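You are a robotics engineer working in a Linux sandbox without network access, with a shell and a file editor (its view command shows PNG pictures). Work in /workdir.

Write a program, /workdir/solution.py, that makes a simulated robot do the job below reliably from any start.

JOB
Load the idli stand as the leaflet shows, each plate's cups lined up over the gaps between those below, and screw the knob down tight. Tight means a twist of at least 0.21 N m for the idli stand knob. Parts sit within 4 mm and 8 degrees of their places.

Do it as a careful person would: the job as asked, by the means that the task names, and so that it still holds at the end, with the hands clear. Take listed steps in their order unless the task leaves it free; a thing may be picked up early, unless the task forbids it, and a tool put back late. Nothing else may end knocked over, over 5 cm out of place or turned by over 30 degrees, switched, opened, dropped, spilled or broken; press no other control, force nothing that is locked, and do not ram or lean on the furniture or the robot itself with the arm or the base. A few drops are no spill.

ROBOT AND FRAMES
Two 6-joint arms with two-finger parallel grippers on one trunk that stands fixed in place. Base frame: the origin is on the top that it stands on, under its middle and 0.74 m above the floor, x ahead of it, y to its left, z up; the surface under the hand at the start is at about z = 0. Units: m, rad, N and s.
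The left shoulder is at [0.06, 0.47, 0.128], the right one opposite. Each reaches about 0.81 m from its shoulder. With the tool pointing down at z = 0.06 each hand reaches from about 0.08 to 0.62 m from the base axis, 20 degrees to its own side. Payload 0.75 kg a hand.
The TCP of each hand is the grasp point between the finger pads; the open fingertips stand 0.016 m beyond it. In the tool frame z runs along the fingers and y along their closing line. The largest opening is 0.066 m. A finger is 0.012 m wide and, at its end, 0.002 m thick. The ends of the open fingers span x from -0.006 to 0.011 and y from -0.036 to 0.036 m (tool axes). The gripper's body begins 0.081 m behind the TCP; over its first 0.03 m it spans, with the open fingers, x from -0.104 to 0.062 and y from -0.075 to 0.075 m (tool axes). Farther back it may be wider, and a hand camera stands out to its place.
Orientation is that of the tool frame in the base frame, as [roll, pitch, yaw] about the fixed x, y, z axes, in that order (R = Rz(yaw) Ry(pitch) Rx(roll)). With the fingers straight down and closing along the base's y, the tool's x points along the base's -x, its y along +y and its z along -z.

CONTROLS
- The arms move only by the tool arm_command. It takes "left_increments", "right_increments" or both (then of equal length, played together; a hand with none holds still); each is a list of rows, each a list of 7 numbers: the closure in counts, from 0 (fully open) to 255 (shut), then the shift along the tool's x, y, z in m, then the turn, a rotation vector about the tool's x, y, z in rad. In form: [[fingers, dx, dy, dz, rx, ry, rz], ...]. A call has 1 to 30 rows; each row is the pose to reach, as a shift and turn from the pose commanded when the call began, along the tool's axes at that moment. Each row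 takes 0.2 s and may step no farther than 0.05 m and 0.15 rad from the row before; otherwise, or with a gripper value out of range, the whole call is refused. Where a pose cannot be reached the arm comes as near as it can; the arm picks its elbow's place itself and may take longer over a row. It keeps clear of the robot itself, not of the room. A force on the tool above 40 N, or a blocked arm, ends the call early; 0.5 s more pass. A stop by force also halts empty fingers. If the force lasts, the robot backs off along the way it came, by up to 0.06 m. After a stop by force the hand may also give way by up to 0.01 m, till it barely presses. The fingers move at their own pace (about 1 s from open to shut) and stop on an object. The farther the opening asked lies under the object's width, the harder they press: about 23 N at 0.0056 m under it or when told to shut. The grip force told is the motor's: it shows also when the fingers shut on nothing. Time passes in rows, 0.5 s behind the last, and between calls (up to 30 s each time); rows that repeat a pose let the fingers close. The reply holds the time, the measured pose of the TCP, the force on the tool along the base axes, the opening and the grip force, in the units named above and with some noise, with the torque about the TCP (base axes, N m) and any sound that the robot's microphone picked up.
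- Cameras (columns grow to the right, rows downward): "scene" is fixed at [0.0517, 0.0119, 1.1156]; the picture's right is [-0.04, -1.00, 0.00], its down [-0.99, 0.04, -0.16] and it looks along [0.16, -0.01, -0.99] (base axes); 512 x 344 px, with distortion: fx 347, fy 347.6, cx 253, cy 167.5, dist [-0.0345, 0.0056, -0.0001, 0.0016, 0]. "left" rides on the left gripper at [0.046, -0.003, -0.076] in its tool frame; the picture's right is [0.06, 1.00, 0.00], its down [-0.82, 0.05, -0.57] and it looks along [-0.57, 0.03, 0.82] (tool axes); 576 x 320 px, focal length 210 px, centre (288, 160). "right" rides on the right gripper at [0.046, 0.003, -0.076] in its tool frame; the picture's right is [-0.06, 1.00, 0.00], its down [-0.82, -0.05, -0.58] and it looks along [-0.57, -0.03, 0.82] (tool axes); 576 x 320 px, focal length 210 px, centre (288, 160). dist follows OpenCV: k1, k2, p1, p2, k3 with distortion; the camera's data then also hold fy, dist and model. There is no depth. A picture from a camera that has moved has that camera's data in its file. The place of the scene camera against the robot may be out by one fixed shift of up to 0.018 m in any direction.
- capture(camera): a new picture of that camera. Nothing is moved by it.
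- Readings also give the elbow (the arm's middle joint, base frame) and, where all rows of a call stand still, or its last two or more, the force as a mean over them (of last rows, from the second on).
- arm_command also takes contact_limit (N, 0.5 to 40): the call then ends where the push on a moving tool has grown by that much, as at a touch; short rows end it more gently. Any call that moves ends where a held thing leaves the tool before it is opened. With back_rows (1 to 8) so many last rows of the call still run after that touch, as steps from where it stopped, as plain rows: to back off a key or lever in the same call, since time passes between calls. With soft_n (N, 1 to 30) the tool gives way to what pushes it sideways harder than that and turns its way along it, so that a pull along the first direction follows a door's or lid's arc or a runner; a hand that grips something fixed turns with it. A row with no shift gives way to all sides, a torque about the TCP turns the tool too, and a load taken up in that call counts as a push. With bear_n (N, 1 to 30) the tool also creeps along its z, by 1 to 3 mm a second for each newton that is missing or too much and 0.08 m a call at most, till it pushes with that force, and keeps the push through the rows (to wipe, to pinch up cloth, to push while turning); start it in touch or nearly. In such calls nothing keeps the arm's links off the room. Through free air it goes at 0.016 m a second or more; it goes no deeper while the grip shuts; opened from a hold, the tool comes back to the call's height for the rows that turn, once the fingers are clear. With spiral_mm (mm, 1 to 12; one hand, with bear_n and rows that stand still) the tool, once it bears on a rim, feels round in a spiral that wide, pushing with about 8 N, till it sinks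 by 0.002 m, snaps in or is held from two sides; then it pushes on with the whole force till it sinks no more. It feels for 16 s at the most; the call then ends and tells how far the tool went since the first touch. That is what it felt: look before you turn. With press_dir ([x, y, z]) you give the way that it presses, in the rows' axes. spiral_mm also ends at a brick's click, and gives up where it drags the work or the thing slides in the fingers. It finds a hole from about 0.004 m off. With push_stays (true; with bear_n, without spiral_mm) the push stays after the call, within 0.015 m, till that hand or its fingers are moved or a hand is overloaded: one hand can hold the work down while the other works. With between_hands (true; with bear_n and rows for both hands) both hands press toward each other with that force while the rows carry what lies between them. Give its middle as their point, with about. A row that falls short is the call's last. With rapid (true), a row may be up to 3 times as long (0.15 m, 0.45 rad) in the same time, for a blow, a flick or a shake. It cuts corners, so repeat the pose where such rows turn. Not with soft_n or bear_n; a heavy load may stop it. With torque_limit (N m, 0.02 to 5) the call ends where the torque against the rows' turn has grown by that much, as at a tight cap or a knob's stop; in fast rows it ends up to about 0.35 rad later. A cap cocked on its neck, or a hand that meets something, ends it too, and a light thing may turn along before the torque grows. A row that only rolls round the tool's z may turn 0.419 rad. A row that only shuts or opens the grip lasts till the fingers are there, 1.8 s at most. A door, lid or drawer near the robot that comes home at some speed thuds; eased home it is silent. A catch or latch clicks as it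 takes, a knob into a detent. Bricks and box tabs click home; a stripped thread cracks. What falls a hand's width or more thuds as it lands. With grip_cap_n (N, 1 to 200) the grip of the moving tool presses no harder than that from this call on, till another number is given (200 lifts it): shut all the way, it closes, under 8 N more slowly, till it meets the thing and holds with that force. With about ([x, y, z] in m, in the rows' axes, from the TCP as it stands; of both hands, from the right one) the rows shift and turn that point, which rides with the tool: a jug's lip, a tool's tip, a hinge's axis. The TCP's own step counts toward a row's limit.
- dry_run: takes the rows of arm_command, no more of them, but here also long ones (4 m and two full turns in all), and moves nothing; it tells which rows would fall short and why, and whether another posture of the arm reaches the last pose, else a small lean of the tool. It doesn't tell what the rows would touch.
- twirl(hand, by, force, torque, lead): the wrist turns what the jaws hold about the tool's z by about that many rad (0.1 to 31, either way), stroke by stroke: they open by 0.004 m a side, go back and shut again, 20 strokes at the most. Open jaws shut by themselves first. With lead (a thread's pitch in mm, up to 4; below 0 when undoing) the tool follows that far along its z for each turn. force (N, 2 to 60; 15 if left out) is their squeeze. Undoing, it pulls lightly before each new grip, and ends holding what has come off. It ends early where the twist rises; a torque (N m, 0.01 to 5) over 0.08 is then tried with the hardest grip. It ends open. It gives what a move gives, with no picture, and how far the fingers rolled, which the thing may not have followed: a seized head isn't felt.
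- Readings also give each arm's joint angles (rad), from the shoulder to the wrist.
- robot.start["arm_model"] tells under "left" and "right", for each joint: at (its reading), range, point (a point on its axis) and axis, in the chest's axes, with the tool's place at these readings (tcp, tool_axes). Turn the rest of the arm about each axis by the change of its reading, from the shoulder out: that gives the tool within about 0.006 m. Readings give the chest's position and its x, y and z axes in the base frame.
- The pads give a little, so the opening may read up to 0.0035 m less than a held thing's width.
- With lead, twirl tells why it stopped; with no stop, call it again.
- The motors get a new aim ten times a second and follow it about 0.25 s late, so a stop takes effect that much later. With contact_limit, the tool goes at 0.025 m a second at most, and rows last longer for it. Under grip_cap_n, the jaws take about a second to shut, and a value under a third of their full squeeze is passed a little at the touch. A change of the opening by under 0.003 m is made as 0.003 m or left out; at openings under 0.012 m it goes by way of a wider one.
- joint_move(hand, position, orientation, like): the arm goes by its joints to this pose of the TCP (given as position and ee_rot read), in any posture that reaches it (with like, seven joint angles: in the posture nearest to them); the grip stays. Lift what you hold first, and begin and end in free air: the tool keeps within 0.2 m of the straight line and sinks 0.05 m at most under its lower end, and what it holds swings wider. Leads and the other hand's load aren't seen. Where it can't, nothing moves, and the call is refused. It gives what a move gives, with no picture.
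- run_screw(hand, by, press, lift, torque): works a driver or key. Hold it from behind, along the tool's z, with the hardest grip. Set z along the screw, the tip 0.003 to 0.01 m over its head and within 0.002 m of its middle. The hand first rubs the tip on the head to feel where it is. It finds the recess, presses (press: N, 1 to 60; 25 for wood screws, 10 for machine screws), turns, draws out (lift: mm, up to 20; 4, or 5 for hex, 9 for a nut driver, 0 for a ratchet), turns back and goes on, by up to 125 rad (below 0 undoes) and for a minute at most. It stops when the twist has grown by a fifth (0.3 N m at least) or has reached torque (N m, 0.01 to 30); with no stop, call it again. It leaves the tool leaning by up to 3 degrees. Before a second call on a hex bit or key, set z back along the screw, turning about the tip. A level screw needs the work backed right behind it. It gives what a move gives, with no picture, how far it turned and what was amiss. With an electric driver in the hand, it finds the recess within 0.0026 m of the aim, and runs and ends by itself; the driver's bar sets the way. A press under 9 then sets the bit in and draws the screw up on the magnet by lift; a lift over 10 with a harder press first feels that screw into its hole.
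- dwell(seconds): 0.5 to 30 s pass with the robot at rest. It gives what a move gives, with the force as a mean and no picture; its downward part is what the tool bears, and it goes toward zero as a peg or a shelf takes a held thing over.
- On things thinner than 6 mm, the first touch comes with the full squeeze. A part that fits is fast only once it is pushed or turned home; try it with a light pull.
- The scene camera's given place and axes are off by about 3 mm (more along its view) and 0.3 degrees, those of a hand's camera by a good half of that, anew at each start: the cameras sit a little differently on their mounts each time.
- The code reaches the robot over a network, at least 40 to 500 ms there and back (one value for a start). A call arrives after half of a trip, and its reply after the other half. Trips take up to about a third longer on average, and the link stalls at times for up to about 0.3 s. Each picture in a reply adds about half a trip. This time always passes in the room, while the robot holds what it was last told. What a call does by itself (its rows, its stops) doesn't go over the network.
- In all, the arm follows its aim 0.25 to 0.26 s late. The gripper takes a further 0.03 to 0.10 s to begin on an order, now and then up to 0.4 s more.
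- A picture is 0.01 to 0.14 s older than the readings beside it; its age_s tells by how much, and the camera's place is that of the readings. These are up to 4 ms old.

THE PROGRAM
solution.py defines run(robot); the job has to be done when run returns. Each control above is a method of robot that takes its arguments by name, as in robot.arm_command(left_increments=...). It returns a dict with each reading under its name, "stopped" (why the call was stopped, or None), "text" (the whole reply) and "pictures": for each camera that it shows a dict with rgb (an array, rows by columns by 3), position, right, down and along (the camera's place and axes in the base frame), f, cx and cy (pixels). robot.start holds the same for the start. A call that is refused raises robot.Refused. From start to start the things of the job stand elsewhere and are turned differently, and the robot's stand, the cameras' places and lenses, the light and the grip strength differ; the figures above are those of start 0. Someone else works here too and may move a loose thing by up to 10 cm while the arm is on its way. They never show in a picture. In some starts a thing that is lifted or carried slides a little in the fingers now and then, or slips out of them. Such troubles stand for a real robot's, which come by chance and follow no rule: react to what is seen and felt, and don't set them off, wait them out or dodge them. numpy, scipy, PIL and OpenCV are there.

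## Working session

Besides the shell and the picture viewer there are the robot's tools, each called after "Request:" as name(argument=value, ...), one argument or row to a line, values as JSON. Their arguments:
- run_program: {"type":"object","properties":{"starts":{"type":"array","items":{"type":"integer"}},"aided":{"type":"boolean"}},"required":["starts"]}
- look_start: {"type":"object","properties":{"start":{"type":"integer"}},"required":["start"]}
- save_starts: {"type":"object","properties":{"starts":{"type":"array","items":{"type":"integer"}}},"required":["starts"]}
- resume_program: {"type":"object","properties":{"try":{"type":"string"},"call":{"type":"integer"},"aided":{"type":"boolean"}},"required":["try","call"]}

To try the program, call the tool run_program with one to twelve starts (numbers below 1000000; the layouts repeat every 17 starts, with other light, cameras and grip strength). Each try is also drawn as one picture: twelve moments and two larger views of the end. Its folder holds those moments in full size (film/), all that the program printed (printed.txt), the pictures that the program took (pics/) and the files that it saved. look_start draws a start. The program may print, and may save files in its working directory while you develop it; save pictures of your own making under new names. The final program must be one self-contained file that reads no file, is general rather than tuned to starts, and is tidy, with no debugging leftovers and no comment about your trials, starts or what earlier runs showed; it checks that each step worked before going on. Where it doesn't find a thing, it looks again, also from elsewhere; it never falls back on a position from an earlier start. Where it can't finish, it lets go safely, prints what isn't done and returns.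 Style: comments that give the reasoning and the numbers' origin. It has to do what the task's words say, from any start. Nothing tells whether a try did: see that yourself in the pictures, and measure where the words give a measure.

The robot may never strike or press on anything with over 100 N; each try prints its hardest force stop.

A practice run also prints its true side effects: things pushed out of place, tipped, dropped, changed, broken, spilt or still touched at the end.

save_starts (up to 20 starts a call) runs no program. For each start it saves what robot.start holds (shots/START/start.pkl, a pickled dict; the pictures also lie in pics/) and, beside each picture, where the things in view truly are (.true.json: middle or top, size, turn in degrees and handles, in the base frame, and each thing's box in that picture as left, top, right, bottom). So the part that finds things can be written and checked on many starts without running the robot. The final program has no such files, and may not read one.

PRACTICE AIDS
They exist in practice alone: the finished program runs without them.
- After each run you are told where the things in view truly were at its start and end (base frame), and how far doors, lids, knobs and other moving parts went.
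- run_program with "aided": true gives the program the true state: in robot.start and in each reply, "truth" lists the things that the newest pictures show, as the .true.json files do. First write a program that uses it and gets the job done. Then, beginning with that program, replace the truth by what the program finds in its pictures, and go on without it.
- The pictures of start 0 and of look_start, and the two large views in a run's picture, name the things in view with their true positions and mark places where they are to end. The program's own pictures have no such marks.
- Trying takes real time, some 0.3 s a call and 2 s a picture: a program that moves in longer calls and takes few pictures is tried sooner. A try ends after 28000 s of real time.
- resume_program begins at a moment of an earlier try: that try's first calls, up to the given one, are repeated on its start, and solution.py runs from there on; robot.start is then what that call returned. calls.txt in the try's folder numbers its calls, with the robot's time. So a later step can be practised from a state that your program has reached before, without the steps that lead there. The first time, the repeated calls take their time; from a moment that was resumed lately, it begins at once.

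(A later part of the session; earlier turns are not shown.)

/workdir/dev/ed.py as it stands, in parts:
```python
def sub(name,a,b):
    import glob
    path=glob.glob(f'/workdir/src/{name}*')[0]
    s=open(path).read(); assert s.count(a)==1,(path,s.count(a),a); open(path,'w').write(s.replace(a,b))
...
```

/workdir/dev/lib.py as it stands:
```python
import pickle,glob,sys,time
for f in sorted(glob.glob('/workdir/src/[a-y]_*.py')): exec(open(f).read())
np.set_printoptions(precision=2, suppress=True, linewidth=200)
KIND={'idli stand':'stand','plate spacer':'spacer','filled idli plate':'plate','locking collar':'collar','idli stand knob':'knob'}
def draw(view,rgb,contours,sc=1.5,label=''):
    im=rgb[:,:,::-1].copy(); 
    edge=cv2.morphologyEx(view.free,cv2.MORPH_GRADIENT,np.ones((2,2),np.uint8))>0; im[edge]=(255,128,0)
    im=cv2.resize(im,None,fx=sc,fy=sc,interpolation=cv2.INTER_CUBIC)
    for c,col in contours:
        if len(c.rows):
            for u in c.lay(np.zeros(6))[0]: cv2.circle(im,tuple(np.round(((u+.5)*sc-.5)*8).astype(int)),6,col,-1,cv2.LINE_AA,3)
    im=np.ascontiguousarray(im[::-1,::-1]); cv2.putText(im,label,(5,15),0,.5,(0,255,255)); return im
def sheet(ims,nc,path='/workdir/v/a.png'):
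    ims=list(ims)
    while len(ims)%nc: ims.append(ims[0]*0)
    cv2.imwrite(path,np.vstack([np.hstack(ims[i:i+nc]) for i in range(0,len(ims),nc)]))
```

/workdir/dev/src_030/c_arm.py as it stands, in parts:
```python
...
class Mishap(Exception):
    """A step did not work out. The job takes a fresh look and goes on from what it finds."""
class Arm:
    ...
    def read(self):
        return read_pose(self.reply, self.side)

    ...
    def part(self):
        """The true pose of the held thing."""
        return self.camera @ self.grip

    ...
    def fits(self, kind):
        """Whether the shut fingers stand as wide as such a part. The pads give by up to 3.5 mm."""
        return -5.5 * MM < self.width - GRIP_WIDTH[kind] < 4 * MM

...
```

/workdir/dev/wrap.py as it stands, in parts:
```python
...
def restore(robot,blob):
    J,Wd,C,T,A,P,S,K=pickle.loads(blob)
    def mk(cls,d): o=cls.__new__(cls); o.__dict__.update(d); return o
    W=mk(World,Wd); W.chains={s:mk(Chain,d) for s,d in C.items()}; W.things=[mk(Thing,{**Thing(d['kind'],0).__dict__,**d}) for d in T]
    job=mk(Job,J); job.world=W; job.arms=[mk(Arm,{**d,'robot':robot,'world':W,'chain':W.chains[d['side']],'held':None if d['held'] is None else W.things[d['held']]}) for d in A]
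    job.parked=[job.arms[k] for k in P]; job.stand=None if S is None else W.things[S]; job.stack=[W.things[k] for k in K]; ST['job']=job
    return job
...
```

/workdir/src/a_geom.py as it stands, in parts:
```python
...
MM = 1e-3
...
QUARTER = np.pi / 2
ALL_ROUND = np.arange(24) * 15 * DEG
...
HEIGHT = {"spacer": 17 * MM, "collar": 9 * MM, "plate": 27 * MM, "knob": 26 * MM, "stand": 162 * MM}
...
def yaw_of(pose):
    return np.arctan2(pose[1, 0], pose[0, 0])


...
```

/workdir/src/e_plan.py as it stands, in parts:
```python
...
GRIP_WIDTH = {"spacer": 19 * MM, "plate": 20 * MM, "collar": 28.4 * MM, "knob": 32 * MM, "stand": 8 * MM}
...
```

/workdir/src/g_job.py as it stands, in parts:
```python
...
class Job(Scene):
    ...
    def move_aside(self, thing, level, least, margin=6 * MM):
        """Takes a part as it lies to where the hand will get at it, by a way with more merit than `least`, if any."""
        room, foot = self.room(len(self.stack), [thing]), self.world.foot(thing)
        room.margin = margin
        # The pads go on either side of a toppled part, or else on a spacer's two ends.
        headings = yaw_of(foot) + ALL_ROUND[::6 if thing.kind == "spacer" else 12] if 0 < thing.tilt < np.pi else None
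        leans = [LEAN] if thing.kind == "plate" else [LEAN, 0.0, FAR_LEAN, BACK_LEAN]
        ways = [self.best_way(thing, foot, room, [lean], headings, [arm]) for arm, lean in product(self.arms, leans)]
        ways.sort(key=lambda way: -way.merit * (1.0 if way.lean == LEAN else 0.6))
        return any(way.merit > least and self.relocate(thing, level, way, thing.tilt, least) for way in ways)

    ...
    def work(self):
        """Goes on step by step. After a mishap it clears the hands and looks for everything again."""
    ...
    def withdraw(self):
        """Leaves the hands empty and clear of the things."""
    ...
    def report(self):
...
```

```bash
cd /workdir && sed -n 291,560p src/g_job.py; cat dev/build.sh dev/wrap.py dev/x5.py
```

```text
        """Goes down through the poses, unless the hand stalls more than `slack` over one. Tells whether it got there."""
        for pose in poses:
            left = [np.inf] * 3
            while left[-1] > slack:
                if left[-1] > left[-3] - 0.5 * MM:     # two steps have gained nothing
                    return False
                arm.step(pose)
                left.append((arm.tool - pose)[2, 3])
        return True

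    def on_rod(self, arm):
        """A function that gives the tool pose for the held part at a height on the rod, turned as it is to end."""
        merit, seat = self.best_seat(arm, len(self.stack), inverse(arm.tool) @ arm.part)
        if merit <= 0:
            raise Mishap(f"the {arm.held.kind} has slid too far in the fingers")
        return lambda height: arm.holding(frame(self.rod + UP * height, seat[:3, :3]))

    def thread(self, arm):
        """Brings the held part's bore onto the rod. Returns `on_rod`'s function, with the offset that did it."""
        kind, centred, aside = arm.held.kind, self.on_rod(arm), self.SEARCH[0]
        over = HEIGHT["stand"] - HUB_FROM * (kind == "plate")     # where the bore meets the rod's tip

        def at(height):
            return shifted(centred(height), aside)

        arm.move(drawn_back(aloft(at(over + 16 * MM)), 0.11), polar=True)
        self.check_grip(arm)
        self.watch_stand(arm)
        arm.move(aloft(at(over + 16 * MM)))
        arm.step(at(over + 14 * MM))
        for aside in self.SEARCH:
            self.check_grip(arm)
            arm.step(at(over + 9 * MM))
            arm.step(at(over + 5 * MM))
            self.check_grip(arm)
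            arm.settle(at(over + 3 * MM), along=1.5 * MM)
            depths = (0, 2 * MM, COUNTERBORE - MM) if kind == "knob" else (0, 3 * MM, 7 * MM)
            if self.sink(arm, [at(over - depth) for depth in depths]):
                arm.held.mounted = True
                return at
            arm.move(at(over + 12 * MM))
        raise Mishap(f"the {kind} did not find the rod")

    def seat(self, arm, at):
        """Guides a threaded part down to its seat and leaves it there."""
        thing, level = arm.held, len(self.stack)
        # At the lowest seat the hand's housing would meet the rod's tip, so that spacer drops the last bit.
        housing = carry(at(SEATS[level]), HOUSING)
        end = SEATS[level] + max(HEIGHT["stand"] - housing[:, 2].min(), 0.5 * MM)
        for _ in range(4):
            heights = np.arange(arm.part[2, 3] - 8 * MM, end + 7 * MM, -14 * MM)
            self.sink(arm, (at(height) for height in (*heights, end + 4 * MM)), 3 * MM)
            # If the hand was stopped, the part may have slid in the fingers and be down already.
            self.check_grip(arm)
            if arm.part[2, 3] < end + 7 * MM:
                break
        else:
            raise Mishap(f"the {thing.kind} did not go down the rod")
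        self.sink(arm, [at(end + 2 * MM), at(end)])     # what is left of that, it slides by itself
        self.stacked(thing, yaw_of(arm.part))
        self.let_go(arm)
        self.inspect(arm, thing)
        self.checked = len(self.stack)

    def stacked(self, thing, yaw):
        height = HEIGHT["stand"] - COUNTERBORE if thing.kind == "knob" else SEATS[len(self.stack)]
        self.world.loosen([self.stand] + self.stack, [1.5 * MM, 1.5 * MM, 0, 0.01])
        self.world.put(thing, [*self.rod[:2], height, yaw], [0.4 * MM, 0.4 * MM, 0.7 * MM, 0.04], self.stand)
        self.stack.append(thing)
        thing.mounted = True
        self.cover()

    def cover(self):
        """Notes how far up the top part hides the things below it."""
        *below, top = [self.stand] + self.stack
        top.covered = 0.0
        for thing in below:
            thing.covered = self.world.place(top)[2] + HEIGHT[top.kind]

    def check_top(self):
        """After a mishap at the rod: looks whether the last part is on it. If not, it has to be found again."""
        thing = self.stack[-1]
        way = self.best_way(thing, self.world.pose(thing), self.room())
        self.hover(thing, way)
        if not self.shows(way.arm, thing):
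            self.stack.pop()
            self.cover()
            self.surveyed = False
        self.checked = len(self.stack)
        way.arm.rise()

    def turn_plate(self):
        """Lifts the top plate just off its seat and puts it back with its cups over the gaps."""
        plate = self.stack.pop()
        way = self.best_way(plate, self.world.pose(plate), self.room(without=[plate]), level=len(self.stack))
        self.stack.append(plate)
        self.take(plate, way)
        self.stack.pop()
        way.arm.step(shifted(way.arm.tool, UP * 5 * MM))
        self.seat(way.arm, self.on_rod(way.arm))

    def sight_rod(self, arm):
        """Looks at the stand from the posture in which the hand will come with a plate that hides it."""
        self.hand_over(arm)
        heading = np.arctan2(*(self.rod - arm.chain.shoulder)[1::-1])
        arm.move(drawn_back(aloft(grasp("spacer", self.rod, heading, LEAN)), 0.08), polar=True)
        self.confirm(arm, self.marker)

    # ---- the knob
    def follow_stand(self, arm):
        """Turning the knob walks the stand by a millimetre or two. Returns the angle that it has turned clockwise."""
        yaw = self.world.yaw(self.marker)
        self.world.loosen([self.stand] + self.stack, [2 * MM, 2 * MM, 0, 0.05])
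        self.world.loosen(self.stack[-1:], [0, 0, 0.5 * MM, 0])
        self.confirm(arm, self.marker)
        return yaw - self.world.yaw(self.marker)

    def stroke(self, arm):
        """Turns the gripped knob as far as the wrist goes or till it resists, and lets go. Returns the twist felt."""
        twists = [0.0, 0.0]
        arm.press(self.PRESS)
        while arm.rolled < self.ROLL - 0.05 and np.mean(twists[-2:]) < self.TWIST:
            # Once the knob bears on the collar, its twist grows by 0.04 N m in a tenth of a radian.
            self.bearing |= min(twists[-2:]) > 0.11
            bearing = self.bearing or twists[-1] > 0.08
            arm.roll(min(0.1 if bearing else 0.4, self.ROLL - arm.rolled))
            twists.append(arm.twist - self.WRIST_FRICTION)
            # More turning is no use once the stand goes round too or the knob works out of the fingers.
            if not arm.fits("knob") or bearing and self.follow_stand(arm) > 2.5 * DEG:
                break
        arm.press(-self.PRESS)
        arm.fingers(GRIP_WIDTH["knob"] + 1.3 * PLAY)
        self.follow_stand(arm)
        return np.convolve(twists, [0.5, 0.5]).max()     # two readings together, for their noise of 0.02 N m

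    def screw_down(self, arm):
        """With the fingers shut on the knob: runs it down stroke by stroke, and tightens it."""
        knob, world, home = self.stack[-1], self.world, self.rod
        for _ in range(16):     # it takes 8 strokes: the pitch is 1.25 mm
            twist = self.stroke(arm)
            seated = world.place(knob)[2] < SEATS[-1] + 2.5 * MM
            if twist > self.LEAST_TWIST:
                break
            # Back by whole eighths of a turn, at which the knob's flats meet the pads again.
            arm.roll(-np.pi / 4 * int((arm.rolled + self.ROLL) / (np.pi / 4)), 0.4)
            self.confirm(arm, knob)
            # A grip that is off centre walks the stand, so it is put off centre toward where the stand was.
            spot = self.rod + np.clip(0.3 * (home - self.rod), -1.2 * MM, 1.2 * MM)
            tool = grasp("knob", spot + UP * world.place(knob)[2], heading_of(arm.tool), 0.0)
            # The last step goes down, so that the joints' friction takes nothing from the push.
            arm.step(shifted(tool, UP * 3 * MM))
            arm.settle(tool, along=1.5 * MM, tries=4)
            arm.fingers(0.0)
            if not arm.fits("knob"):
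                raise Mishap("the fingers did not close on the knob")
        else:
            raise Mishap("the knob did not get tight")
        if not seated:
            raise Mishap("the knob binds above the collar")
        self.tight = True
        arm.fingers(Arm.FULL_OPENING)
        arm.rise()

    # ---- the whole
    def advance(self):
        """Does the next thing that needs doing."""
        level, world = len(self.stack), self.world
        if not self.surveyed or any(thing.misses > 2 for thing in self.loose() + [self.marker]):
            return self.survey()
        if self.checked < level:
            return self.check_top()
        if level == len(ORDER):
            way = self.best_way(self.stack[-1], world.pose(self.stack[-1]), self.room(), [0.0])
            self.close_on(self.stack[-1], way)
            return self.screw_down(way.arm)
        if level > 2 and ORDER[level - 1] == "plate":
            # Half the 8 degrees allowed: the rest is for the measurement and the tightening.
            if abs(wrap(world.yaw(self.stack[-1]) - self.gap_yaw(level - 1), QUARTER)) > 4 * DEG:
                return self.turn_plate()
        if level < 9 and self.knob_reach(self.rod) > self.KNOB_REACH + 0.012:
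            spot = self.spot_for_stand()
            if np.linalg.norm(spot - self.rod) > 8 * MM:
                return self.shift_stand(spot)
        for thing, its_level in self.turns():
            if thing.doubtful:
                return self.examine(thing)
            if thing.tilt:
                if self.stand_up(thing, its_level):
                    return
            elif thing.kind != "plate":
                merit = self.way_to_seat(thing, its_level).merit
                if merit < self.FAIR and self.move_aside(thing, its_level, max(merit + 0.2, 0)):
                    return
        parts = self.loose(ORDER[level])
        if not parts:
            raise Mishap(f"no {ORDER[level]} was found")
        options = [(self.way_to_seat(thing, level), thing) for thing in parts if not thing.tilt]
        options = [(way, thing) for way, thing in options if way.merit > 0]
        if not options:
            return self.make_room(parts[0], level)
        way, thing = max(options, key=lambda option: min(option[0].merit, self.NARROW))
        arm = way.arm
        if thing.kind == "plate":
            self.sight_rod(arm)
        self.take(thing, way)
        self.lift(arm)
        at = self.thread(arm)
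        if thing.kind == "knob":
            self.stacked(thing, 0.0)
            arm.held = None
            return self.screw_down(arm)
        self.seat(arm, at)

    def recover(self):
        """Empties the hands without harm and gets them clear, so that everything can be looked for again."""
        self.surveyed = False
        for arm in self.arms:
            thing = arm.held
            if thing and thing.mounted:
                self.stacked(thing, yaw_of(arm.part))
            elif thing and thing is not self.stand and arm.fits(thing.kind):
                arm.rise()
                level = ORDER.index(thing.kind, len(self.stack))
                foot = self.free_spot(thing, level, arm, inverse(arm.tool) @ arm.part, thing.tilt)
                self.set_down(arm, self.world.foot(thing) if foot is None else foot)
            arm.held = None
            arm.fingers(max(arm.opening, min(arm.width + PLAY, Arm.FULL_OPENING)))
            arm.rise()

    def work(self):
        """Goes on step by step. After a mishap it clears the hands and looks for everything again."""
        steps, shaken = Counter(), False
        while not self.tight and steps[len(self.stack)] < self.PATIENCE:
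            steps[len(self.stack)] += 1
            try:
                if shaken:
                    self.recover()
                    shaken = False
                self.advance()
            except Mishap as mishap:
                print(f"Trying again: {mishap}.")
                shaken = True

    def withdraw(self):
        """Leaves the hands empty and clear of the things."""
        for _ in range(3):
            try:
                self.recover()
                return self.hand_over()
            except Mishap as mishap:
                print(f"While withdrawing: {mishap}.")
        print("Not done: the hands could not be brought to rest.")

    def report(self):
        if self.tight:
            print("The stand is loaded and the knob is tight.")
        else:
            missing = "".join(f"{kind} {ORDER[:level + 1].count(kind)} is not on the stand; "
                              for level, kind in enumerate(ORDER) if level >= self.checked)
            print(f"Not done: {missing}the knob is not screwed tight.")


def run(robot):
    job = Job(robot)
    job.work()
    job.withdraw()
    job.report()
#!/bin/bash
# build.sh [extra files...]: dev build; build.sh final: clean build
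cd /workdir
if [ "$1" = final ]; then cat src/[0a-y]_*.py > solution.py; else cat src/[0a-y]_*.py "$@" dev/wrap.py > solution.py; fi
python -m py_compile solution.py && wc -l solution.py


# ======================================================================== development wrapper
import pickle, time, traceback, os
np.set_printoptions(precision=2, suppress=True, linewidth=220)
KIND={'idli stand':'stand','plate spacer':'spacer','filled idli plate':'plate','locking collar':'collar','idli stand knob':'knob'}
LOG=open('trace.txt','w'); REC=[]; ST={'n':0,'pic':0,'t':0,'truth':[],'mis':[]}
def L(*a): print(f"[{ST['n']} {ST['t']:.0f}]",*a,file=LOG,flush=True)
class Proxy:
    def __init__(s,r): s.r=r; s.start=r.start; s.Refused=r.Refused; REC.append(('start',{},r.start))
    def __getattr__(s,name):
        def call(**kw):
            ST['n']+=1
            try: out=getattr(s.r,name)(**kw)
            except s.r.Refused as e:
                L('REFUSED',name,e); REC.append((name,kw,str(e))); raise
            ST['t']=out.get('time',ST['t'])
            if out.get('truth'): ST['truth']=out['truth']
            o=dict(out)
            if o.get('pictures'): o['pictures']={c:{**p,'rgb':cv2.imencode('.png',p['rgb'])[1]} for c,p in o['pictures'].items()}
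            REC.append((name,kw,o))
            extra=[l for l in out.get('text','').split('\n') if not l.startswith(('left','right','chest','time','stops so far'))]
            if name!='capture' and any(extra): L('TEXT',name,extra)
            return out
        return call
def hook(cls,name,after=None,before=None):
    f=getattr(cls,name)
    def g(*a,**k):
        if before: before(*a,**k)
        r=f(*a,**k)
        if after: after(r,*a,**k)
        return r
    setattr(cls,name,g)
def F(arm): return np.array(arm.reply[arm.side+'_contact_force'])
def TR(kind,near=None):
    T=[t for t in ST['truth'] if KIND.get(t['name'])==kind]
    if not T: return ''
    t=min(T,key=lambda t:np.linalg.norm(np.array(t['centre'])-near)) if near is not None else T[0]
    return f"<{kind} {t['centre'][:2]} z{t['foot_top_z'][0]} y{t['yaw']} t{t['tilt']}>"
def HT(arm): return TR(arm.held.kind,arm.part[:3,3]+UP*HEIGHT[arm.held.kind]/2) if arm.held else ''
def _step(r,arm,tool): t=arm.tool; L('  step',arm.side[0],'z %.1f'%(tool[2,3]*1e3),'miss',(t-tool)[:3,3]*1e3,turn_vector(t[:3,:3]@tool[:3,:3].T)/DEG,'F',F(arm),'w %.1f'%(arm.width*1e3),HT(arm))
hook(Arm,'step',_step)
hook(Arm,'move',lambda r,arm,*t,**k: L(' move',arm.side[0],t[-1][:3,3]*1e3,'miss',(arm.tool-t[-1])[:3,3]*1e3,'q',arm.chain.joints(arm.read),HT(arm)))
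hook(Arm,'fingers',lambda r,arm,o: L(' fingers',arm.side[0],'%.3f'%o,'w %.1f'%(arm.width*1e3),'f',arm.reply[arm.side+'_finger_force']))
def _roll(ok,arm,angle,*a,**k):
    r=arm.reply; s=arm.side; rod=ST['job'].rod
    T=sorted([t for t in ST['truth'] if np.hypot(t['centre'][0]-rod[0],t['centre'][1]-rod[1])<.03 and t['name']!='plate spacer'],key=lambda t:t['foot_top_z'][0])
    L(' roll %.2f'%angle,ok,(arm.tool[:3,3]*1e3).round(1),F(arm),'T',r[s+'_ft_torque'][2],'w',r[s+'_width'],'q5',r[s+'_joint angles'][-1],'aim %.3f'%arm.chain.joints(arm.aim)[5],' | '.join(f"{KIND[t['name']][:2]} {t['centre'][:2] if t['name']=='idli stand' else t['foot_top_z'][0]} y{t['yaw']:.0f}"+(f" t{t['tilt']}" if t['tilt'] else '') for t in T))
hook(Arm,'roll',_roll)
def overlay(view,rgb,cs,label,sc=1.5):
    im=cv2.resize(rgb[:,:,::-1],None,fx=sc,fy=sc,interpolation=cv2.INTER_CUBIC)
    for c,col in cs:
        if len(c.rows):
            for u in c.lay(np.zeros(6))[0]: cv2.circle(im,tuple(int(x) for x in np.round(((u+.5)*sc-.5)*8)),5,col,-1,cv2.LINE_AA,3)
    im=np.ascontiguousarray(im[::-1,::-1]); cv2.putText(im,label,(5,18),0,.6,(0,255,255),2); return im
_vi=View.__init__
def _view(s,picture,*a,**k): _vi(s,picture,*a,**k); s.rgb=picture['rgb']; s.n=ST['n']; ST['view']=s
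View.__init__=_view
os.makedirs('ov',exist_ok=True)
_obs=World.observe
def obs(W,view,things):
    job=ST['job']; t0=W.true(view.side,view.read,view.load)[0]; P0=[W.place(t) for t in things]
    seen,miss=_obs(W,view,things)
    if not hasattr(view,'ov'):
        t1=W.true(view.side,view.read,view.load)[0]; cam=W.camera(view)
        def nm(t):
            c=Contour(view,t,inverse(cam)@W.pose(t))
            if len(c.rows): align([c],np.eye(6)*1e-12)
            d=np.linalg.norm(W.place(t)-P0[things.index(t)])*1e3
            return t.kind[:2]+'*'*t.mounted+'%.0f'%(c.support*100)+('(%.1f)'%d if d>0.7 else '')
        L(' look' if W is job.world else ' watch',view.side[0],'dtool',(t1-t0)[:3,3]*1e3,'seen',' '.join(map(nm,seen)),'missed',' '.join(map(nm,miss)))
        view.ov=[(Contour(view,t,inverse(cam)@W.pose(t)),(0,255,0) if t in seen else (0,0,255)) for t in seen+miss]
        cv2.imwrite(f'ov/{view.n:04d}.jpg',overlay(view,view.rgb,view.ov,f'{view.n} {view.side} L{len(job.stack)}'))
    return seen,miss
World.observe=obs
_cg=Job.check_grip
def cg(job,arm,*a,**k):
    g0=arm.grip; n0=ST['n']
    try: return _cg(job,arm,*a,**k)
    finally:
        if arm.held and ST['n']>n0:
            view=ST['view']; c=Contour(view,arm.held,arm.grip); d=inverse(g0)@arm.grip
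            align([c],np.eye(6)*1e-12); inh=inverse(arm.tool)@arm.camera@arm.grip
            L(' grip',arm.held.kind,'d',d[:3,3]*1e3,turn_vector(d[:3,:3])/DEG,'support %.2f n %d'%(c.support,len(c.rows)),'in tool',inh[:3,3]*1e3,'axis',inh[:3,2],'w %.1f'%(arm.width*1e3),'tilt %.1f'%(np.arccos(min(arm.part[2,2],1))/DEG),HT(arm))
            cv2.imwrite(f'ov/{view.n:04d}.jpg',overlay(view,view.rgb,getattr(view,'ov',[])+[(c,(255,0,255))],f'{view.n} {arm.side} L{len(job.stack)} grip'))
Job.check_grip=cg
def state(job):
    W=job.world
    L('STATE',' | '.join(f"{t.kind}{'*'*(t in job.stack)} {(W.place(t)*1e3).round(1)} {W.yaw(t)/DEG%(360 if t.tilt else 90):.1f}"+(f' T{t.tilt/DEG:.0f}' if t.tilt else '')+'?'*bool(t.doubtful) for t in W.things))
    if ST['truth']: L('TRUTH',' | '.join(f"{KIND[t['name']]} {t['centre'][:2]} {t['foot_top_z'][0]} y{t['yaw']%90} t{t['tilt']}" for t in ST['truth'] if t['name'] in KIND))
def save(job,tag):
    rs=[a.robot for a in job.arms]
    for a in job.arms: a.robot=None; a.reply={k:v for k,v in a.reply.items() if k!='pictures'}
    pickle.dump(({k:v for k,v in job.__dict__.items() if k not in('world','arms','parked','stand','stack')},
        {k:v for k,v in job.world.__dict__.items() if k not in('chains','things')},{s:c.__dict__ for s,c in job.world.chains.items()},[t.__dict__ for t in job.world.things],
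        [{**{k:v for k,v in a.__dict__.items() if k not in('world','chain','held')},'held':job.world.things.index(a.held) if a.held else None} for a in job.arms],
        [job.arms.index(a) for a in job.parked],job.world.things.index(job.stand) if job.stand else None,[job.world.things.index(t) for t in job.stack]),open(f'state_{ST["n"]:04d}_{tag}.pkl','wb'))
    for a,r in zip(job.arms,rs): a.robot=r
def restore(robot,blob):
    J,Wd,C,T,A,P,S,K=pickle.loads(blob)
    def mk(cls,d): o=cls.__new__(cls); o.__dict__.update(d); return o
    W=mk(World,Wd); W.chains={s:mk(Chain,d) for s,d in C.items()}; W.things=[mk(Thing,{**Thing(d['kind'],0).__dict__,**d}) for d in T]
    job=mk(Job,J); job.world=W; job.arms=[mk(Arm,{**d,'robot':robot,'world':W,'chain':W.chains[d['side']],'held':None if d['held'] is None else W.things[d['held']]}) for d in A]
    job.parked=[job.arms[k] for k in P]; job.stand=None if S is None else W.things[S]; job.stack=[W.things[k] for k in K]; ST['job']=job
    return job
hook(Scene,'__init__',None,lambda job,r: ST.update(job=job))
for n in ('survey','seat','shift_stand','set_down'): hook(Job,n,lambda r,job,*a,**k: state(job),lambda job,*a,n=n,**k: L(n.upper(),len(job.stack),*([a[0]*1e3] if n=='shift_stand' else [a[1][:3,3]*1e3,'yaw %.0f tilt %.0f'%(yaw_of(a[1])/DEG,a[0].held.tilt/DEG)] if n=='set_down' else [])))
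hook(Job,'thread',None,lambda job,*a: L('THREAD',len(job.stack)))
hook(Job,'screw_down',lambda r,job,*a,**k: state(job),lambda job,*a: (L('SCREW'),save(job,'screw')))
hook(Job,'advance',None,lambda job,*a: save(job,'advance') if len(job.stack) in(9,) or not job.surveyed and job.stand else None)
hook(Job,'close_on',None,lambda job,thing,way,*a,**k: L('TAKE',len(job.stack),way.arm.side,thing.kind,job.world.place(thing)*1e3,'heading %.0f lean %.0f merit %.2f'%(wrap(way.heading)/DEG,way.lean/DEG,way.merit)))
hook(Job,'stroke',lambda r,job,arm,*a: L('STROKE twist %.3f knob'%r,job.world.place(job.stack[-1])*1e3,'yaw %.1f'%(job.world.yaw(job.marker)/DEG)))
hook(Job,'examine',lambda r,job,t: L('EXAMINED',t.kind,job.world.place(t)*1e3,'tilt %.0f yaw %.0f'%(t.tilt/DEG,job.world.yaw(t)/DEG),'kept' if t in job.world.things else 'REMOVED',TR(t.kind,job.world.place(t))),lambda job,t: (L('EXAMINE',t.kind,job.world.place(t)*1e3),save(job,'examine')))
for n in ('stand_up','move_aside','make_room'): hook(Job,n,lambda r,job,t,*a,n=n,**k: L(n.upper(),'done',r,TR(t.kind,job.world.place(t)),'cpu %.0f'%time.process_time()),lambda job,t,*a,n=n,**k: (L(n.upper(),t.kind,job.world.place(t)*1e3,'tilt %.0f'%(t.tilt/DEG),'cpu %.0f'%time.process_time()),save(job,n) if n=='stand_up' else None))
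_post=posture
def posture(*a):
    r=_post(*a); L('POSTURE score %.1f tilt %.0f views %d'%(r[0],r[1]/DEG,len(a[1]))); return r
hook(Job,'recover',None,lambda job: (L('RECOVER'),state(job),save(job,'recover')))
hook(Mishap,'__init__',lambda r,s,*a: (L('MISHAP',*a),ST['mis'].append(f"{ST['n']}:{a[0][:60]}")))
_run=globals().get('run') or (lambda robot: Job(robot).work())
def run(robot):
    t0=time.time()
    try: _run(Proxy(robot))
    except SystemExit: pass
    except Exception: L(traceback.format_exc()); print(traceback.format_exc()[-300:])
    L('END real %.0f cpu %.0f'%(time.time()-t0,time.process_time())); pickle.dump(REC,open('rec.pkl','wb'))
    print('calls',ST['n'],'t',ST['t'],'level',len(ST['job'].stack),'tight',ST['job'].tight)

def run(robot):
    job=Job(robot); job.survey(); W=job.world; rng=np.random.default_rng(int(abs(job.rod[0])*1e5)+1)
    for thing in job.loose('spacer')[:3]+job.loose('knob'):
        try:
            room=job.room(0,[thing]); way=job.best_way(thing,W.pose(thing),room,[LEAN*(thing.kind!='knob')])
            if way.merit<.2: way=job.best_way(thing,W.pose(thing),room,[LEAN])
            if way.merit<.2: continue
            arm=way.arm; p0=W.place(thing); job.take(thing,way); arm.step(shifted(arm.tool,UP*.012)); arm.move(shifted(arm.tool,UP*.02))
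            poses=arm.path(arm.aim,arm.to_read(aloft(arm.tool))); k=next(i for i,p in enumerate(poses) if p[2,3]>rng.uniform(.08,.13))
            rows=[[255 if i<k else 90,*map(float,s[:3,3]),*map(float,turn_vector(s[:3,:3]))] for i,p in enumerate(poses) for s in [inverse(arm.aim)@p]]
            arm.reply=robot.arm_command(**{arm.side+'_increments':rows}); arm.held=None; arm.opening=.066; arm.regain(); arm.fingers(.066); arm.rise(); robot.dwell(seconds=3); robot.capture(camera='scene')
            W.things.remove(thing)
        except Mishap: job.recover()
    job.surveyed=False; save(job,'dropped'); state(job)
    job.work(); job.withdraw(); job.report()
```

```bash
cd /workdir && cat dev/ed.py dev/t5.py dev/sum.sh && grep -n "fits(" src/*.py
```

```text
def sub(name,a,b):
    import glob
    path=glob.glob(f'/workdir/src/{name}*')[0]
    s=open(path).read(); assert s.count(a)==1,(path,s.count(a),a); open(path,'w').write(s.replace(a,b))
def between(name,a,b,new):
    import glob
    path=glob.glob(f'/workdir/src/{name}*')[0]
    s=open(path).read(); i=s.index(a); j=s.index(b,i) if b else len(s); open(path,'w').write(s[:i]+new+s[j:])
exec(open('/workdir/dev/off.py').read())
f=sorted(glob.glob('/workdir/runs/031_start75/state_0775_stand_up*'))[0]
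job=restore(None,open(f,'rb').read()); W=job.world
th=job.loose('knob')[0]; print(job.rod,W.place(th),W.yaw(th)/DEG,th.tilt,job.knob_reach(job.rod),len(job.barred))
room=job.room(9,[th]); print(job.way_to_right(th,W.foot(th),room))
for lean in (0,LEAN,48*DEG,-42*DEG):
  for arm in job.arms:
    for h in W.yaw(th)+np.arange(4)*QUARTER:
        tool=grasp('knob',W.place(th),h,lean,th.tilt)
        print(round(lean/DEG),arm.side,round(h/DEG),'ease %.2f %.2f clear %.1f'%(ease(arm.chain,tool),ease(arm.chain,aloft(tool)),1e3*room.clearance(carry(tool,HAND['knob']))),end=' | ')
    print()
#!/bin/bash
# summary of runs with this prefix
for d in /workdir/runs/$1*; do echo "== $(basename $d)"; grep -h "MISHAP\|SHIFT_STAND\|SET_DOWN\|SURVEY\|REFUSED\|Error\|END\|TEXT" $d/trace.txt | cut -c1-${2:-150}; grep -h STROKE $d/trace.txt | awk '{printf "%s ", $5} END{print $0}'; done
src/c_arm.py:126:    def fits(self, kind):
src/g_job.py:148:        if not arm.fits(kind):
src/g_job.py:172:        if not arm.fits(arm.held.kind):
src/g_job.py:419:            if not arm.fits("knob") or bearing and self.follow_stand(arm) > 2.5 * DEG:
src/g_job.py:444:            if not arm.fits("knob"):
src/g_job.py:511:            elif thing and thing is not self.stand and arm.fits(thing.kind):
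```

```bash
cd /workdir && python - <<'E'
exec(open('dev/ed.py').read())
sub('c','''    def fits(self, kind):
        """Whether the shut fingers stand as wide as such a part. The pads give by up to 3.5 mm."""
        return -5.5 * MM < self.width - GRIP_WIDTH[kind] < 4 * MM
''','''    def fits(self, thing):
        """Whether the shut fingers stand as wide as the part is, or as long if it lies. The pads give by up to 3.5 mm."""
        sizes = [GRIP_WIDTH[thing.kind]] + [HEIGHT[thing.kind]] * (thing.tilt == QUARTER)
        return any(-5.5 * MM < self.width - size < 4 * MM for size in sizes)
''')
sub('g','''        if not arm.fits(kind):
            raise Mishap(f"the fingers did not close on the {kind}")''','''        if not arm.fits(thing):
            raise Mishap(f"the fingers did not close on the {kind}")''')
sub('g','if not arm.fits(arm.held.kind):','if not arm.fits(arm.held):')
sub('g','if not arm.fits("knob") or bearing','if not arm.fits(self.stack[-1]) or bearing')
sub('g','            if not arm.fits("knob"):','            if not arm.fits(knob):')
sub('g','arm.fits(thing.kind):','arm.fits(thing):')
sub('g','''        # The pads go on either side of a toppled part, or else on a spacer's two ends.
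        headings = yaw_of(foot) + ALL_ROUND[::6 if thing.kind == "spacer" else 12] if 0 < thing.tilt < np.pi else None
''','''        # The pads go on either side of a toppled part, or on its two ends if it lies level.
        headings = yaw_of(foot) + ALL_ROUND[::6 if thing.tilt == QUARTER else 12] if 0 < thing.tilt < np.pi else None
''')
E
cat dev/x2.py; grep -n "^775\|^774\|^ *775\|^ *774" runs/031_start75/calls.txt | head; grep -n "STAND_UP\|MISHAP\|EXAMINED" runs/031_start75/trace.txt | tail -20 | cut -c1-200; dev/build.sh && python dev/plan.py | tail -20
```

```text
def run(robot):
    job=restore(robot,open('/workdir/runs/015_start5/state_0476_advance.pkl','rb').read())
    job.work()
774:774 1372.3 s capture
775:775 1375.3 s arm_command
938:[813 1458] EXAMINED knob [ 223.74 -172.12    0.  ] tilt 90 yaw 58 kept <knob [0.219, -0.175] z-0.007 y-36.0 t89>
939:[813 1458] STAND_UP knob [ 223.74 -172.12    0.  ] tilt 90 cpu 58
942:[813 1458] STAND_UP done False <knob [0.219, -0.175] z-0.007 y-36.0 t89> cpu 58
946:[813 1458] MISHAP the knob cannot be reached
993:[851 1542] EXAMINED knob [ 223.8  -172.35    0.  ] tilt 90 yaw 57 kept <knob [0.219, -0.175] z-0.007 y-36.0 t89>
994:[851 1542] STAND_UP knob [ 223.8  -172.35    0.  ] tilt 90 cpu 63
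997:[851 1542] STAND_UP done False <knob [0.219, -0.175] z-0.007 y-36.0 t89> cpu 63
1001:[851 1542] MISHAP the knob cannot be reached
1048:[889 1624] EXAMINED knob [ 223.85 -172.11    0.  ] tilt 90 yaw 57 kept <knob [0.219, -0.175] z-0.007 y-36.0 t89>
1049:[889 1624] STAND_UP knob [ 223.85 -172.11    0.  ] tilt 90 cpu 66
1052:[889 1624] STAND_UP done False <knob [0.219, -0.175] z-0.007 y-36.0 t89> cpu 66
1056:[889 1624] MISHAP the knob cannot be reached
1103:[927 1707] EXAMINED knob [ 223.93 -172.32    0.  ] tilt 90 yaw 57 kept <knob [0.219, -0.175] z-0.007 y-36.0 t89>
1104:[927 1707] STAND_UP knob [ 223.93 -172.32    0.  ] tilt 90 cpu 70
1107:[927 1707] STAND_UP done False <knob [0.219, -0.175] z-0.007 y-36.0 t89> cpu 70
1111:[927 1707] MISHAP the knob cannot be reached
1158:[965 1790] EXAMINED knob [ 223.88 -172.3     0.  ] tilt 90 yaw 57 kept <knob [0.219, -0.175] z-0.007 y-36.0 t89>
1159:[965 1790] STAND_UP knob [ 223.88 -172.3     0.  ] tilt 90 cpu 75
1162:[965 1790] STAND_UP done False <knob [0.219, -0.175] z-0.007 y-36.0 t89> cpu 75
1166:[965 1790] MISHAP the knob cannot be reached
1855 solution.py
0 co:l0.76=>230mm sp:l0.96 pl:r0.97 sp:l0.89 pl:l0.96 sp:r0.97 pl:r0.60 sp:l0.96 pl:l0.97 co:l0.97 kn:l0.84/L0 5s
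1 SHIFT 0.521->0.505 by 24 m1.00 kn:r0.98=>78mm sp:l0.59 pl:r0.96 sp:l0.97 pl:l0.97 sp:r0.97 pl:r0.97 sp:l0.71 pl:l0.96 co:l0.97 kn:r0.58/L0 5s
2 SHIFT 0.524->0.510 by 36 m1.00 kn:l0.98=>152mm sp:r0.97 pl:l0.96 sp:r0.97 pl:r0.97 sp:r0.72 pl:l0.90 sp:r0.97 pl:r0.85 co:l0.50 kn:l0.64/L0 5s
3 sp:r0.92 pl:l0.97 sp:l0.54 pl:r0.96 sp:r0.96 pl:l0.96 sp:r0.96 pl:r0.77 co:r0.97 kn:r0.82/L0 4s
4 sp:l0.97 pl:l0.96 sp:l0.85 pl:r0.97 sp:r0.97 pl:l0.96 sp:l0.73 pl:r0.96 co:l0.97 kn:l0.69/L0 4s
5 kn:r0.96/L46=>234mm sp:l0.61 pl:r0.97 sp:l0.66 pl:l0.97 sp:l0.98 pl:l0.77 sp:r0.96 pl:r0.83 co:l0.61 kn:l1.00/L0 10s
6 SHIFT 0.527->0.504 by 24 m1.00 kn:r0.82=>72mm sp:l0.97 pl:r0.97 sp:l0.99 pl:l0.97 sp:r0.63 pl:r0.87 sp:r0.96 pl:l0.96 co:r0.73 kn:r0.70/L0 4s
7 SHIFT 0.530->0.504 by 28 m1.00 co:r1.00=>290mm kn:l0.98=>70mm sp:r0.98 pl:r0.97 sp:r0.97 pl:l0.97 sp:r0.97 pl:r0.96 sp:r0.41 pl:l0.97 co:r0.97 kn:r0.68/L0 7s
8 kn:l0.98=>73mm sp:r0.95 pl:r0.96 sp:r0.97 pl:l0.98 sp:r0.97 pl:r0.91 sp:l0.94 pl:l0.74 co:r0.72 kn:r0.75/L0 4s
9 SHIFT 0.544->0.508 by 36 m1.00 sp:l0.76 pl:l0.96 sp:l0.68 pl:r0.97 sp:r0.97 pl:l0.74 sp:l0.97 pl:r0.96 co:l0.50 kn:l0.65/L0 4s
10 SHIFT 0.548->0.512 by 36 m1.00 kn:r0.97=>60mm sp:r0.98 pl:r0.97 sp:l0.99 pl:l0.97 sp:r0.97 pl:r0.96 sp:r0.97 pl:l0.96 co:l0.97 kn:r0.60/L0 5s
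11 sp:r0.34/L-38=>63mm sp:l0.94 pl:r0.96 sp:l0.98 pl:l0.97 sp:r0.97 pl:r0.96 sp:r0.66 pl:l0.97 co:r0.98 kn:r0.96/L0 5s
12 kn:l0.98=>47mm sp:r0.97 pl:r0.96 sp:l0.70 pl:l0.98 sp:l0.99 pl:r0.95 sp:r0.97 pl:l0.69 co:l0.97 kn:r0.65/L0 5s
13 SHIFT 0.524->0.504 by 20 m1.00 sp:r0.97 pl:r0.96 sp:l0.97 pl:l0.97 sp:l0.97 pl:r0.97 sp:l0.97 pl:l0.67 co:r0.82 kn:r0.70/L0 4s
14 sp:l0.97 pl:l0.96 sp:l0.97 pl:r0.97 sp:l0.99 pl:r0.74 sp:r0.97 pl:l0.95 co:l0.97 kn:l0.61/L0 4s
15 SHIFT 0.533->0.505 by 28 m1.00 kn:l0.97=>194mm sp:r0.96 pl:r0.96 sp:l0.97 pl:l0.97 sp:r0.97 pl:l0.96 sp:r0.96 pl:r0.66 co:l0.99 kn:r0.71/L0 6s
16 SHIFT 0.536->0.504 by 32 m1.00 kn:r0.96=>55mm sp:r0.98 pl:r0.97 sp:l0.97 pl:l0.97 sp:l0.97 pl:r0.61 sp:l0.97 pl:l0.75 co:r0.67 kn:r0.72/L0 4s
```

```bash
cd /workdir && cat > dev/x2.py <<'E'

def run(robot):
    job=restore(robot,open('/workdir/runs/031_start75/state_0775_stand_up.pkl','rb').read())
    job.work(); job.withdraw(); job.report()
E
dev/build.sh dev/x2.py; head -3 runs/031_start75/calls.txt
```

```text
1859 solution.py
1 0.8 s joint_move
2 1.8 s joint_move
3 7.1 s arm_command
```

Request:
resume_program(
  try="031_start75",
  call=775,
  aided=true,
)

```text
start 75: the program ran to its end; ended at 2098 s after 460 calls; force stops 0; side effects: none; picture: runs/032_start75/film.png
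truly, at the start (base frame, m): idli stand middle [0.323, -0.01, 0.081], turned -99.0 degrees; plate spacer middle [0.199, 0.067, 0.009], turned 143.0 degrees; filled idli plate middle [0.389, 0.173, 0.014], turned -84.0 degrees; plate spacer middle [0.081, -0.015, 0.009], turned 176.0 degrees; filled idli plate middle [0.4, -0.195, 0.014], turned -104.0 degrees; plate spacer middle [0.104, -0.063, 0.009], turned 119.0 degrees; filled idli plate middle [0.404, 0.402, 0.014], turned -171.0 degrees; plate spacer middle [0.234, -0.231, 0.009], turned 120.0 degrees; filled idli plate middle [0.341, -0.434, 0.014], turned 48.0 degrees; locking collar middle [0.453, -0.024, 0.005], turned -80.0 degrees; idli stand knob middle [0.157, -0.029, 0.013], turned -121.0 degrees; idli stand leaflet middle [0.615, -0.016, 0.133], turned -91.0 degrees
truly, at the end (base frame, m): idli stand middle [0.312, -0.034, 0.081], turned -114.0 degrees; filled idli plate middle [0.312, -0.034, 0.062], turned -57.0 degrees; filled idli plate middle [0.312, -0.034, 0.03], turned -101.0 degrees; filled idli plate middle [0.312, -0.034, 0.126], turned 123.0 degrees; filled idli plate middle [0.312, -0.033, 0.094], turned 169.0 degrees; locking collar middle [0.311, -0.034, 0.144], turned 19.0 degrees; idli stand knob middle [0.312, -0.034, 0.162], turned -52.0 degrees
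Trying again: the right arm stopped: stopped in row 9 (right hand): the held thing left the tool; the commanded pose is now the measured one.
The stand is loaded and the knob is tight.
calls 460 t 2097.8 level 10 tight True
```

```bash
cd /workdir && grep -h "MISHAP\|TAKE\|SET_DOWN\|SURVEY\|EXAMINED\|STAND_UP\|MOVE_ASIDE\|STROKE\|fingers.*0.000" runs/032_start75/trace.txt | cut -c1-190 | head -50
```

```text
[0 0] STAND_UP knob [ 223.74 -172.06    0.  ] tilt 90 cpu 0
[0 0] MOVE_ASIDE knob [ 223.74 -172.06    0.  ] tilt 90 cpu 0
[0 0] TAKE 9 right knob [ 223.74 -172.06    0.  ] heading -33 lean 46 merit 0.57
[12 1393]  fingers r 0.000 w 25.3 f 25.9
[15 1399] SET_DOWN 9 [ 210. -210.    0.] yaw -165 tilt 90
[29 1428] MOVE_ASIDE done True <knob [0.21, -0.208] z-0.007 y103.0 t89> cpu 1
[29 1428] STAND_UP done True <knob [0.21, -0.208] z-0.007 y103.0 t89> cpu 1
[39 1451] EXAMINED knob [ 209.53 -209.84    0.  ] tilt 90 yaw -164 kept <knob [0.21, -0.208] z-0.007 y103.0 t89>
[39 1451] STAND_UP knob [ 209.53 -209.84    0.  ] tilt 90 cpu 3
[39 1451] TAKE 9 right knob [ 209.53 -209.84    0.  ] heading -164 lean -42 merit 0.98
[52 1475]  fingers r 0.000 w 29.5 f 25.8
[56 1481] MISHAP the right arm stopped: stopped in row 9 (right hand): the held thing left the tool; the commanded pose is now the measured one
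[59 1486] SURVEY 9
[97 1572] EXAMINED knob [ 143.47 -243.47    0.  ] tilt 90 yaw 57 kept <knob [0.139, -0.246] z-0.007 y-37.0 t89>
[97 1572] STAND_UP knob [ 143.47 -243.47    0.  ] tilt 90 cpu 7
[97 1572] MOVE_ASIDE knob [ 143.47 -243.47    0.  ] tilt 90 cpu 7
[97 1572] TAKE 9 right knob [ 143.47 -243.47    0.  ] heading 147 lean 32 merit 0.96
[108 1588]  fingers r 0.000 w 25.3 f 25.8
[111 1594] SET_DOWN 9 [ 150. -240.    0.] yaw -60 tilt 90
[125 1621] MOVE_ASIDE done True <knob [0.15, -0.237] z-0.007 y-150.0 t89> cpu 8
[125 1621] STAND_UP done True <knob [0.15, -0.237] z-0.007 y-150.0 t89> cpu 8
[135 1644] EXAMINED knob [ 155.25 -239.89    0.  ] tilt 90 yaw -54 kept <knob [0.15, -0.237] z-0.007 y-150.0 t89>
[135 1644] STAND_UP knob [ 155.25 -239.89    0.  ] tilt 90 cpu 9
[135 1644] TAKE 9 right knob [ 155.25 -239.89    0.  ] heading -54 lean -42 merit 0.95
[146 1664]  fingers r 0.000 w 29.5 f 26.2
[149 1670] SET_DOWN 9 [ 150. -240.    0.] yaw 135 tilt 0
[165 1703] STAND_UP done True <knob [0.147, -0.237] z0.0 y-22.0 t0> cpu 10
[175 1725] EXAMINED knob [ 149.43 -237.19    0.  ] tilt 0 yaw -0 kept <knob [0.147, -0.237] z0.0 y-22.0 t0>
[175 1725] TAKE 9 right knob [ 149.43 -237.19    0.  ] heading 67 lean 0 merit 0.71
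[187 1743]  fingers r 0.000 w 31.5 f 26.5
[220 1786] STROKE twist 0.048 knob [313.21 -34.82 156.01] yaw -42.8
[227 1796]  fingers r 0.000 w 31.5 f 26.2
[245 1820] STROKE twist 0.071 knob [312.65 -32.37 155.41] yaw -44.6
[253 1832]  fingers r 0.000 w 29.3 f 26.2
[269 1853] STROKE twist 0.049 knob [312.87 -33.43 154.53] yaw -45.5
[277 1865]  fingers r 0.000 w 29.3 f 26.4
[293 1887] STROKE twist 0.046 knob [313.31 -34.62 153.54] yaw -46.7
[302 1900]  fingers r 0.000 w 29.5 f 25.9
[318 1922] STROKE twist 0.067 knob [314.59 -35.36 152.57] yaw -49.0
[326 1934]  fingers r 0.000 w 29.3 f 25.6
[342 1956] STROKE twist 0.061 knob [314.84 -35.53 151.56] yaw -49.5
[351 1969]  fingers r 0.000 w 29.3 f 25.4
[367 1991] STROKE twist 0.064 knob [315.81 -37.14 150.49] yaw -51.2
[376 2004]  fingers r 0.000 w 29.5 f 26.5
[392 2026] STROKE twist 0.060 knob [315.4  -36.23 149.64] yaw -51.6
[401 2040]  fingers r 0.000 w 29.3 f 25.6
[455 2086] STROKE twist 0.299 knob [315.73 -33.48 148.96] yaw -56.7
```

```bash
cd /workdir && awk 'length>120 {print FILENAME":"FNR": "length": "$0}' src/*.py; which pyflakes flake8 pycodestyle black ruff 2>/dev/null; python -c "import pyflakes" 2>&1
```

```text
src/a_geom.py:73: 128:     return np.linalg.norm((pose - other)[:3, 3]) < 15 * MM and np.linalg.norm(turn_vector(pose.T[:3, :3] @ other[:3, :3])) < 0.2
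src/b_see.py:149: 121:         along, out = (self.view.project(points + 1e-5 * self.rows[:, k:k + 3] @ pose[:3, :3].T) - pixels for k in (3, 6))
src/b_see.py:162: 124:         """The yaw and the shift in the picture at which most of the outline meets an edge, given the twist's covariance."""
src/c_arm.py:127: 122:         """Whether the shut fingers stand as wide as the part is, or as long if it lies. The pads give by up to 3.5 mm."""
src/d_find.py:39: 126:         # An edge counts by its direction once it is clear of the grain: the steel is dim from one side, glaring from another.
src/d_find.py:87: 122:                 options.append((scores.mean() + 1.5 * (not trial.tilt), trial.tilt, foot @ twist(np.mean(moves, axis=0))))
src/e_plan.py:8: 121: SEATS = BOSS + np.cumsum([0] + [HEIGHT[below] - HUB_FROM * (above == "plate") for below, above in zip(ORDER, ORDER[1:])])
src/f_scene.py:64: 121:         seen, missed = self.world.observe(view, [thing for thing in self.loose() if not thing.doubtful] + self.showing())
src/g_job.py:34: 121:         return self.room().best_hold(arm.chain, kind, grip, [upright(self.rod + UP * SEATS[level], yaw) for yaw in yaws])
src/g_job.py:37: 127:         """The best way to put a hand round a thing that rests on `foot`; with `level`, such that it can go on to that seat."""
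src/g_job.py:58: 124:         for yaw in yaw_of(foot) + (ALL_ROUND if thing.tilt == np.pi else ALL_ROUND[::12 if thing.kind == "spacer" else 24]):
src/g_job.py:71: 124:         room = self.room(level, [other for other, earlier in self.turns() if earlier < level or other.index == thing.index])
src/g_job.py:245: 124:         return way.merit > 0 and self.relocate(thing, level, way, next_tilt(thing.tilt)) or self.move_aside(thing, level, 0)
src/g_job.py:260: 129:             way = self.best_way(thing, shifted(world.foot(thing), UP * self.HOVER), self.room(len(self.stack)), [LEAN], headings)
src/g_job.py:291: 121:         """Goes down through the poses, unless the hand stalls more than `slack` over one. Tells whether it got there."""
Traceback (most recent call last):
  File "<string>", line 1, in <module>
    import pyflakes
ModuleNotFoundError: No module named 'pyflakes'
```

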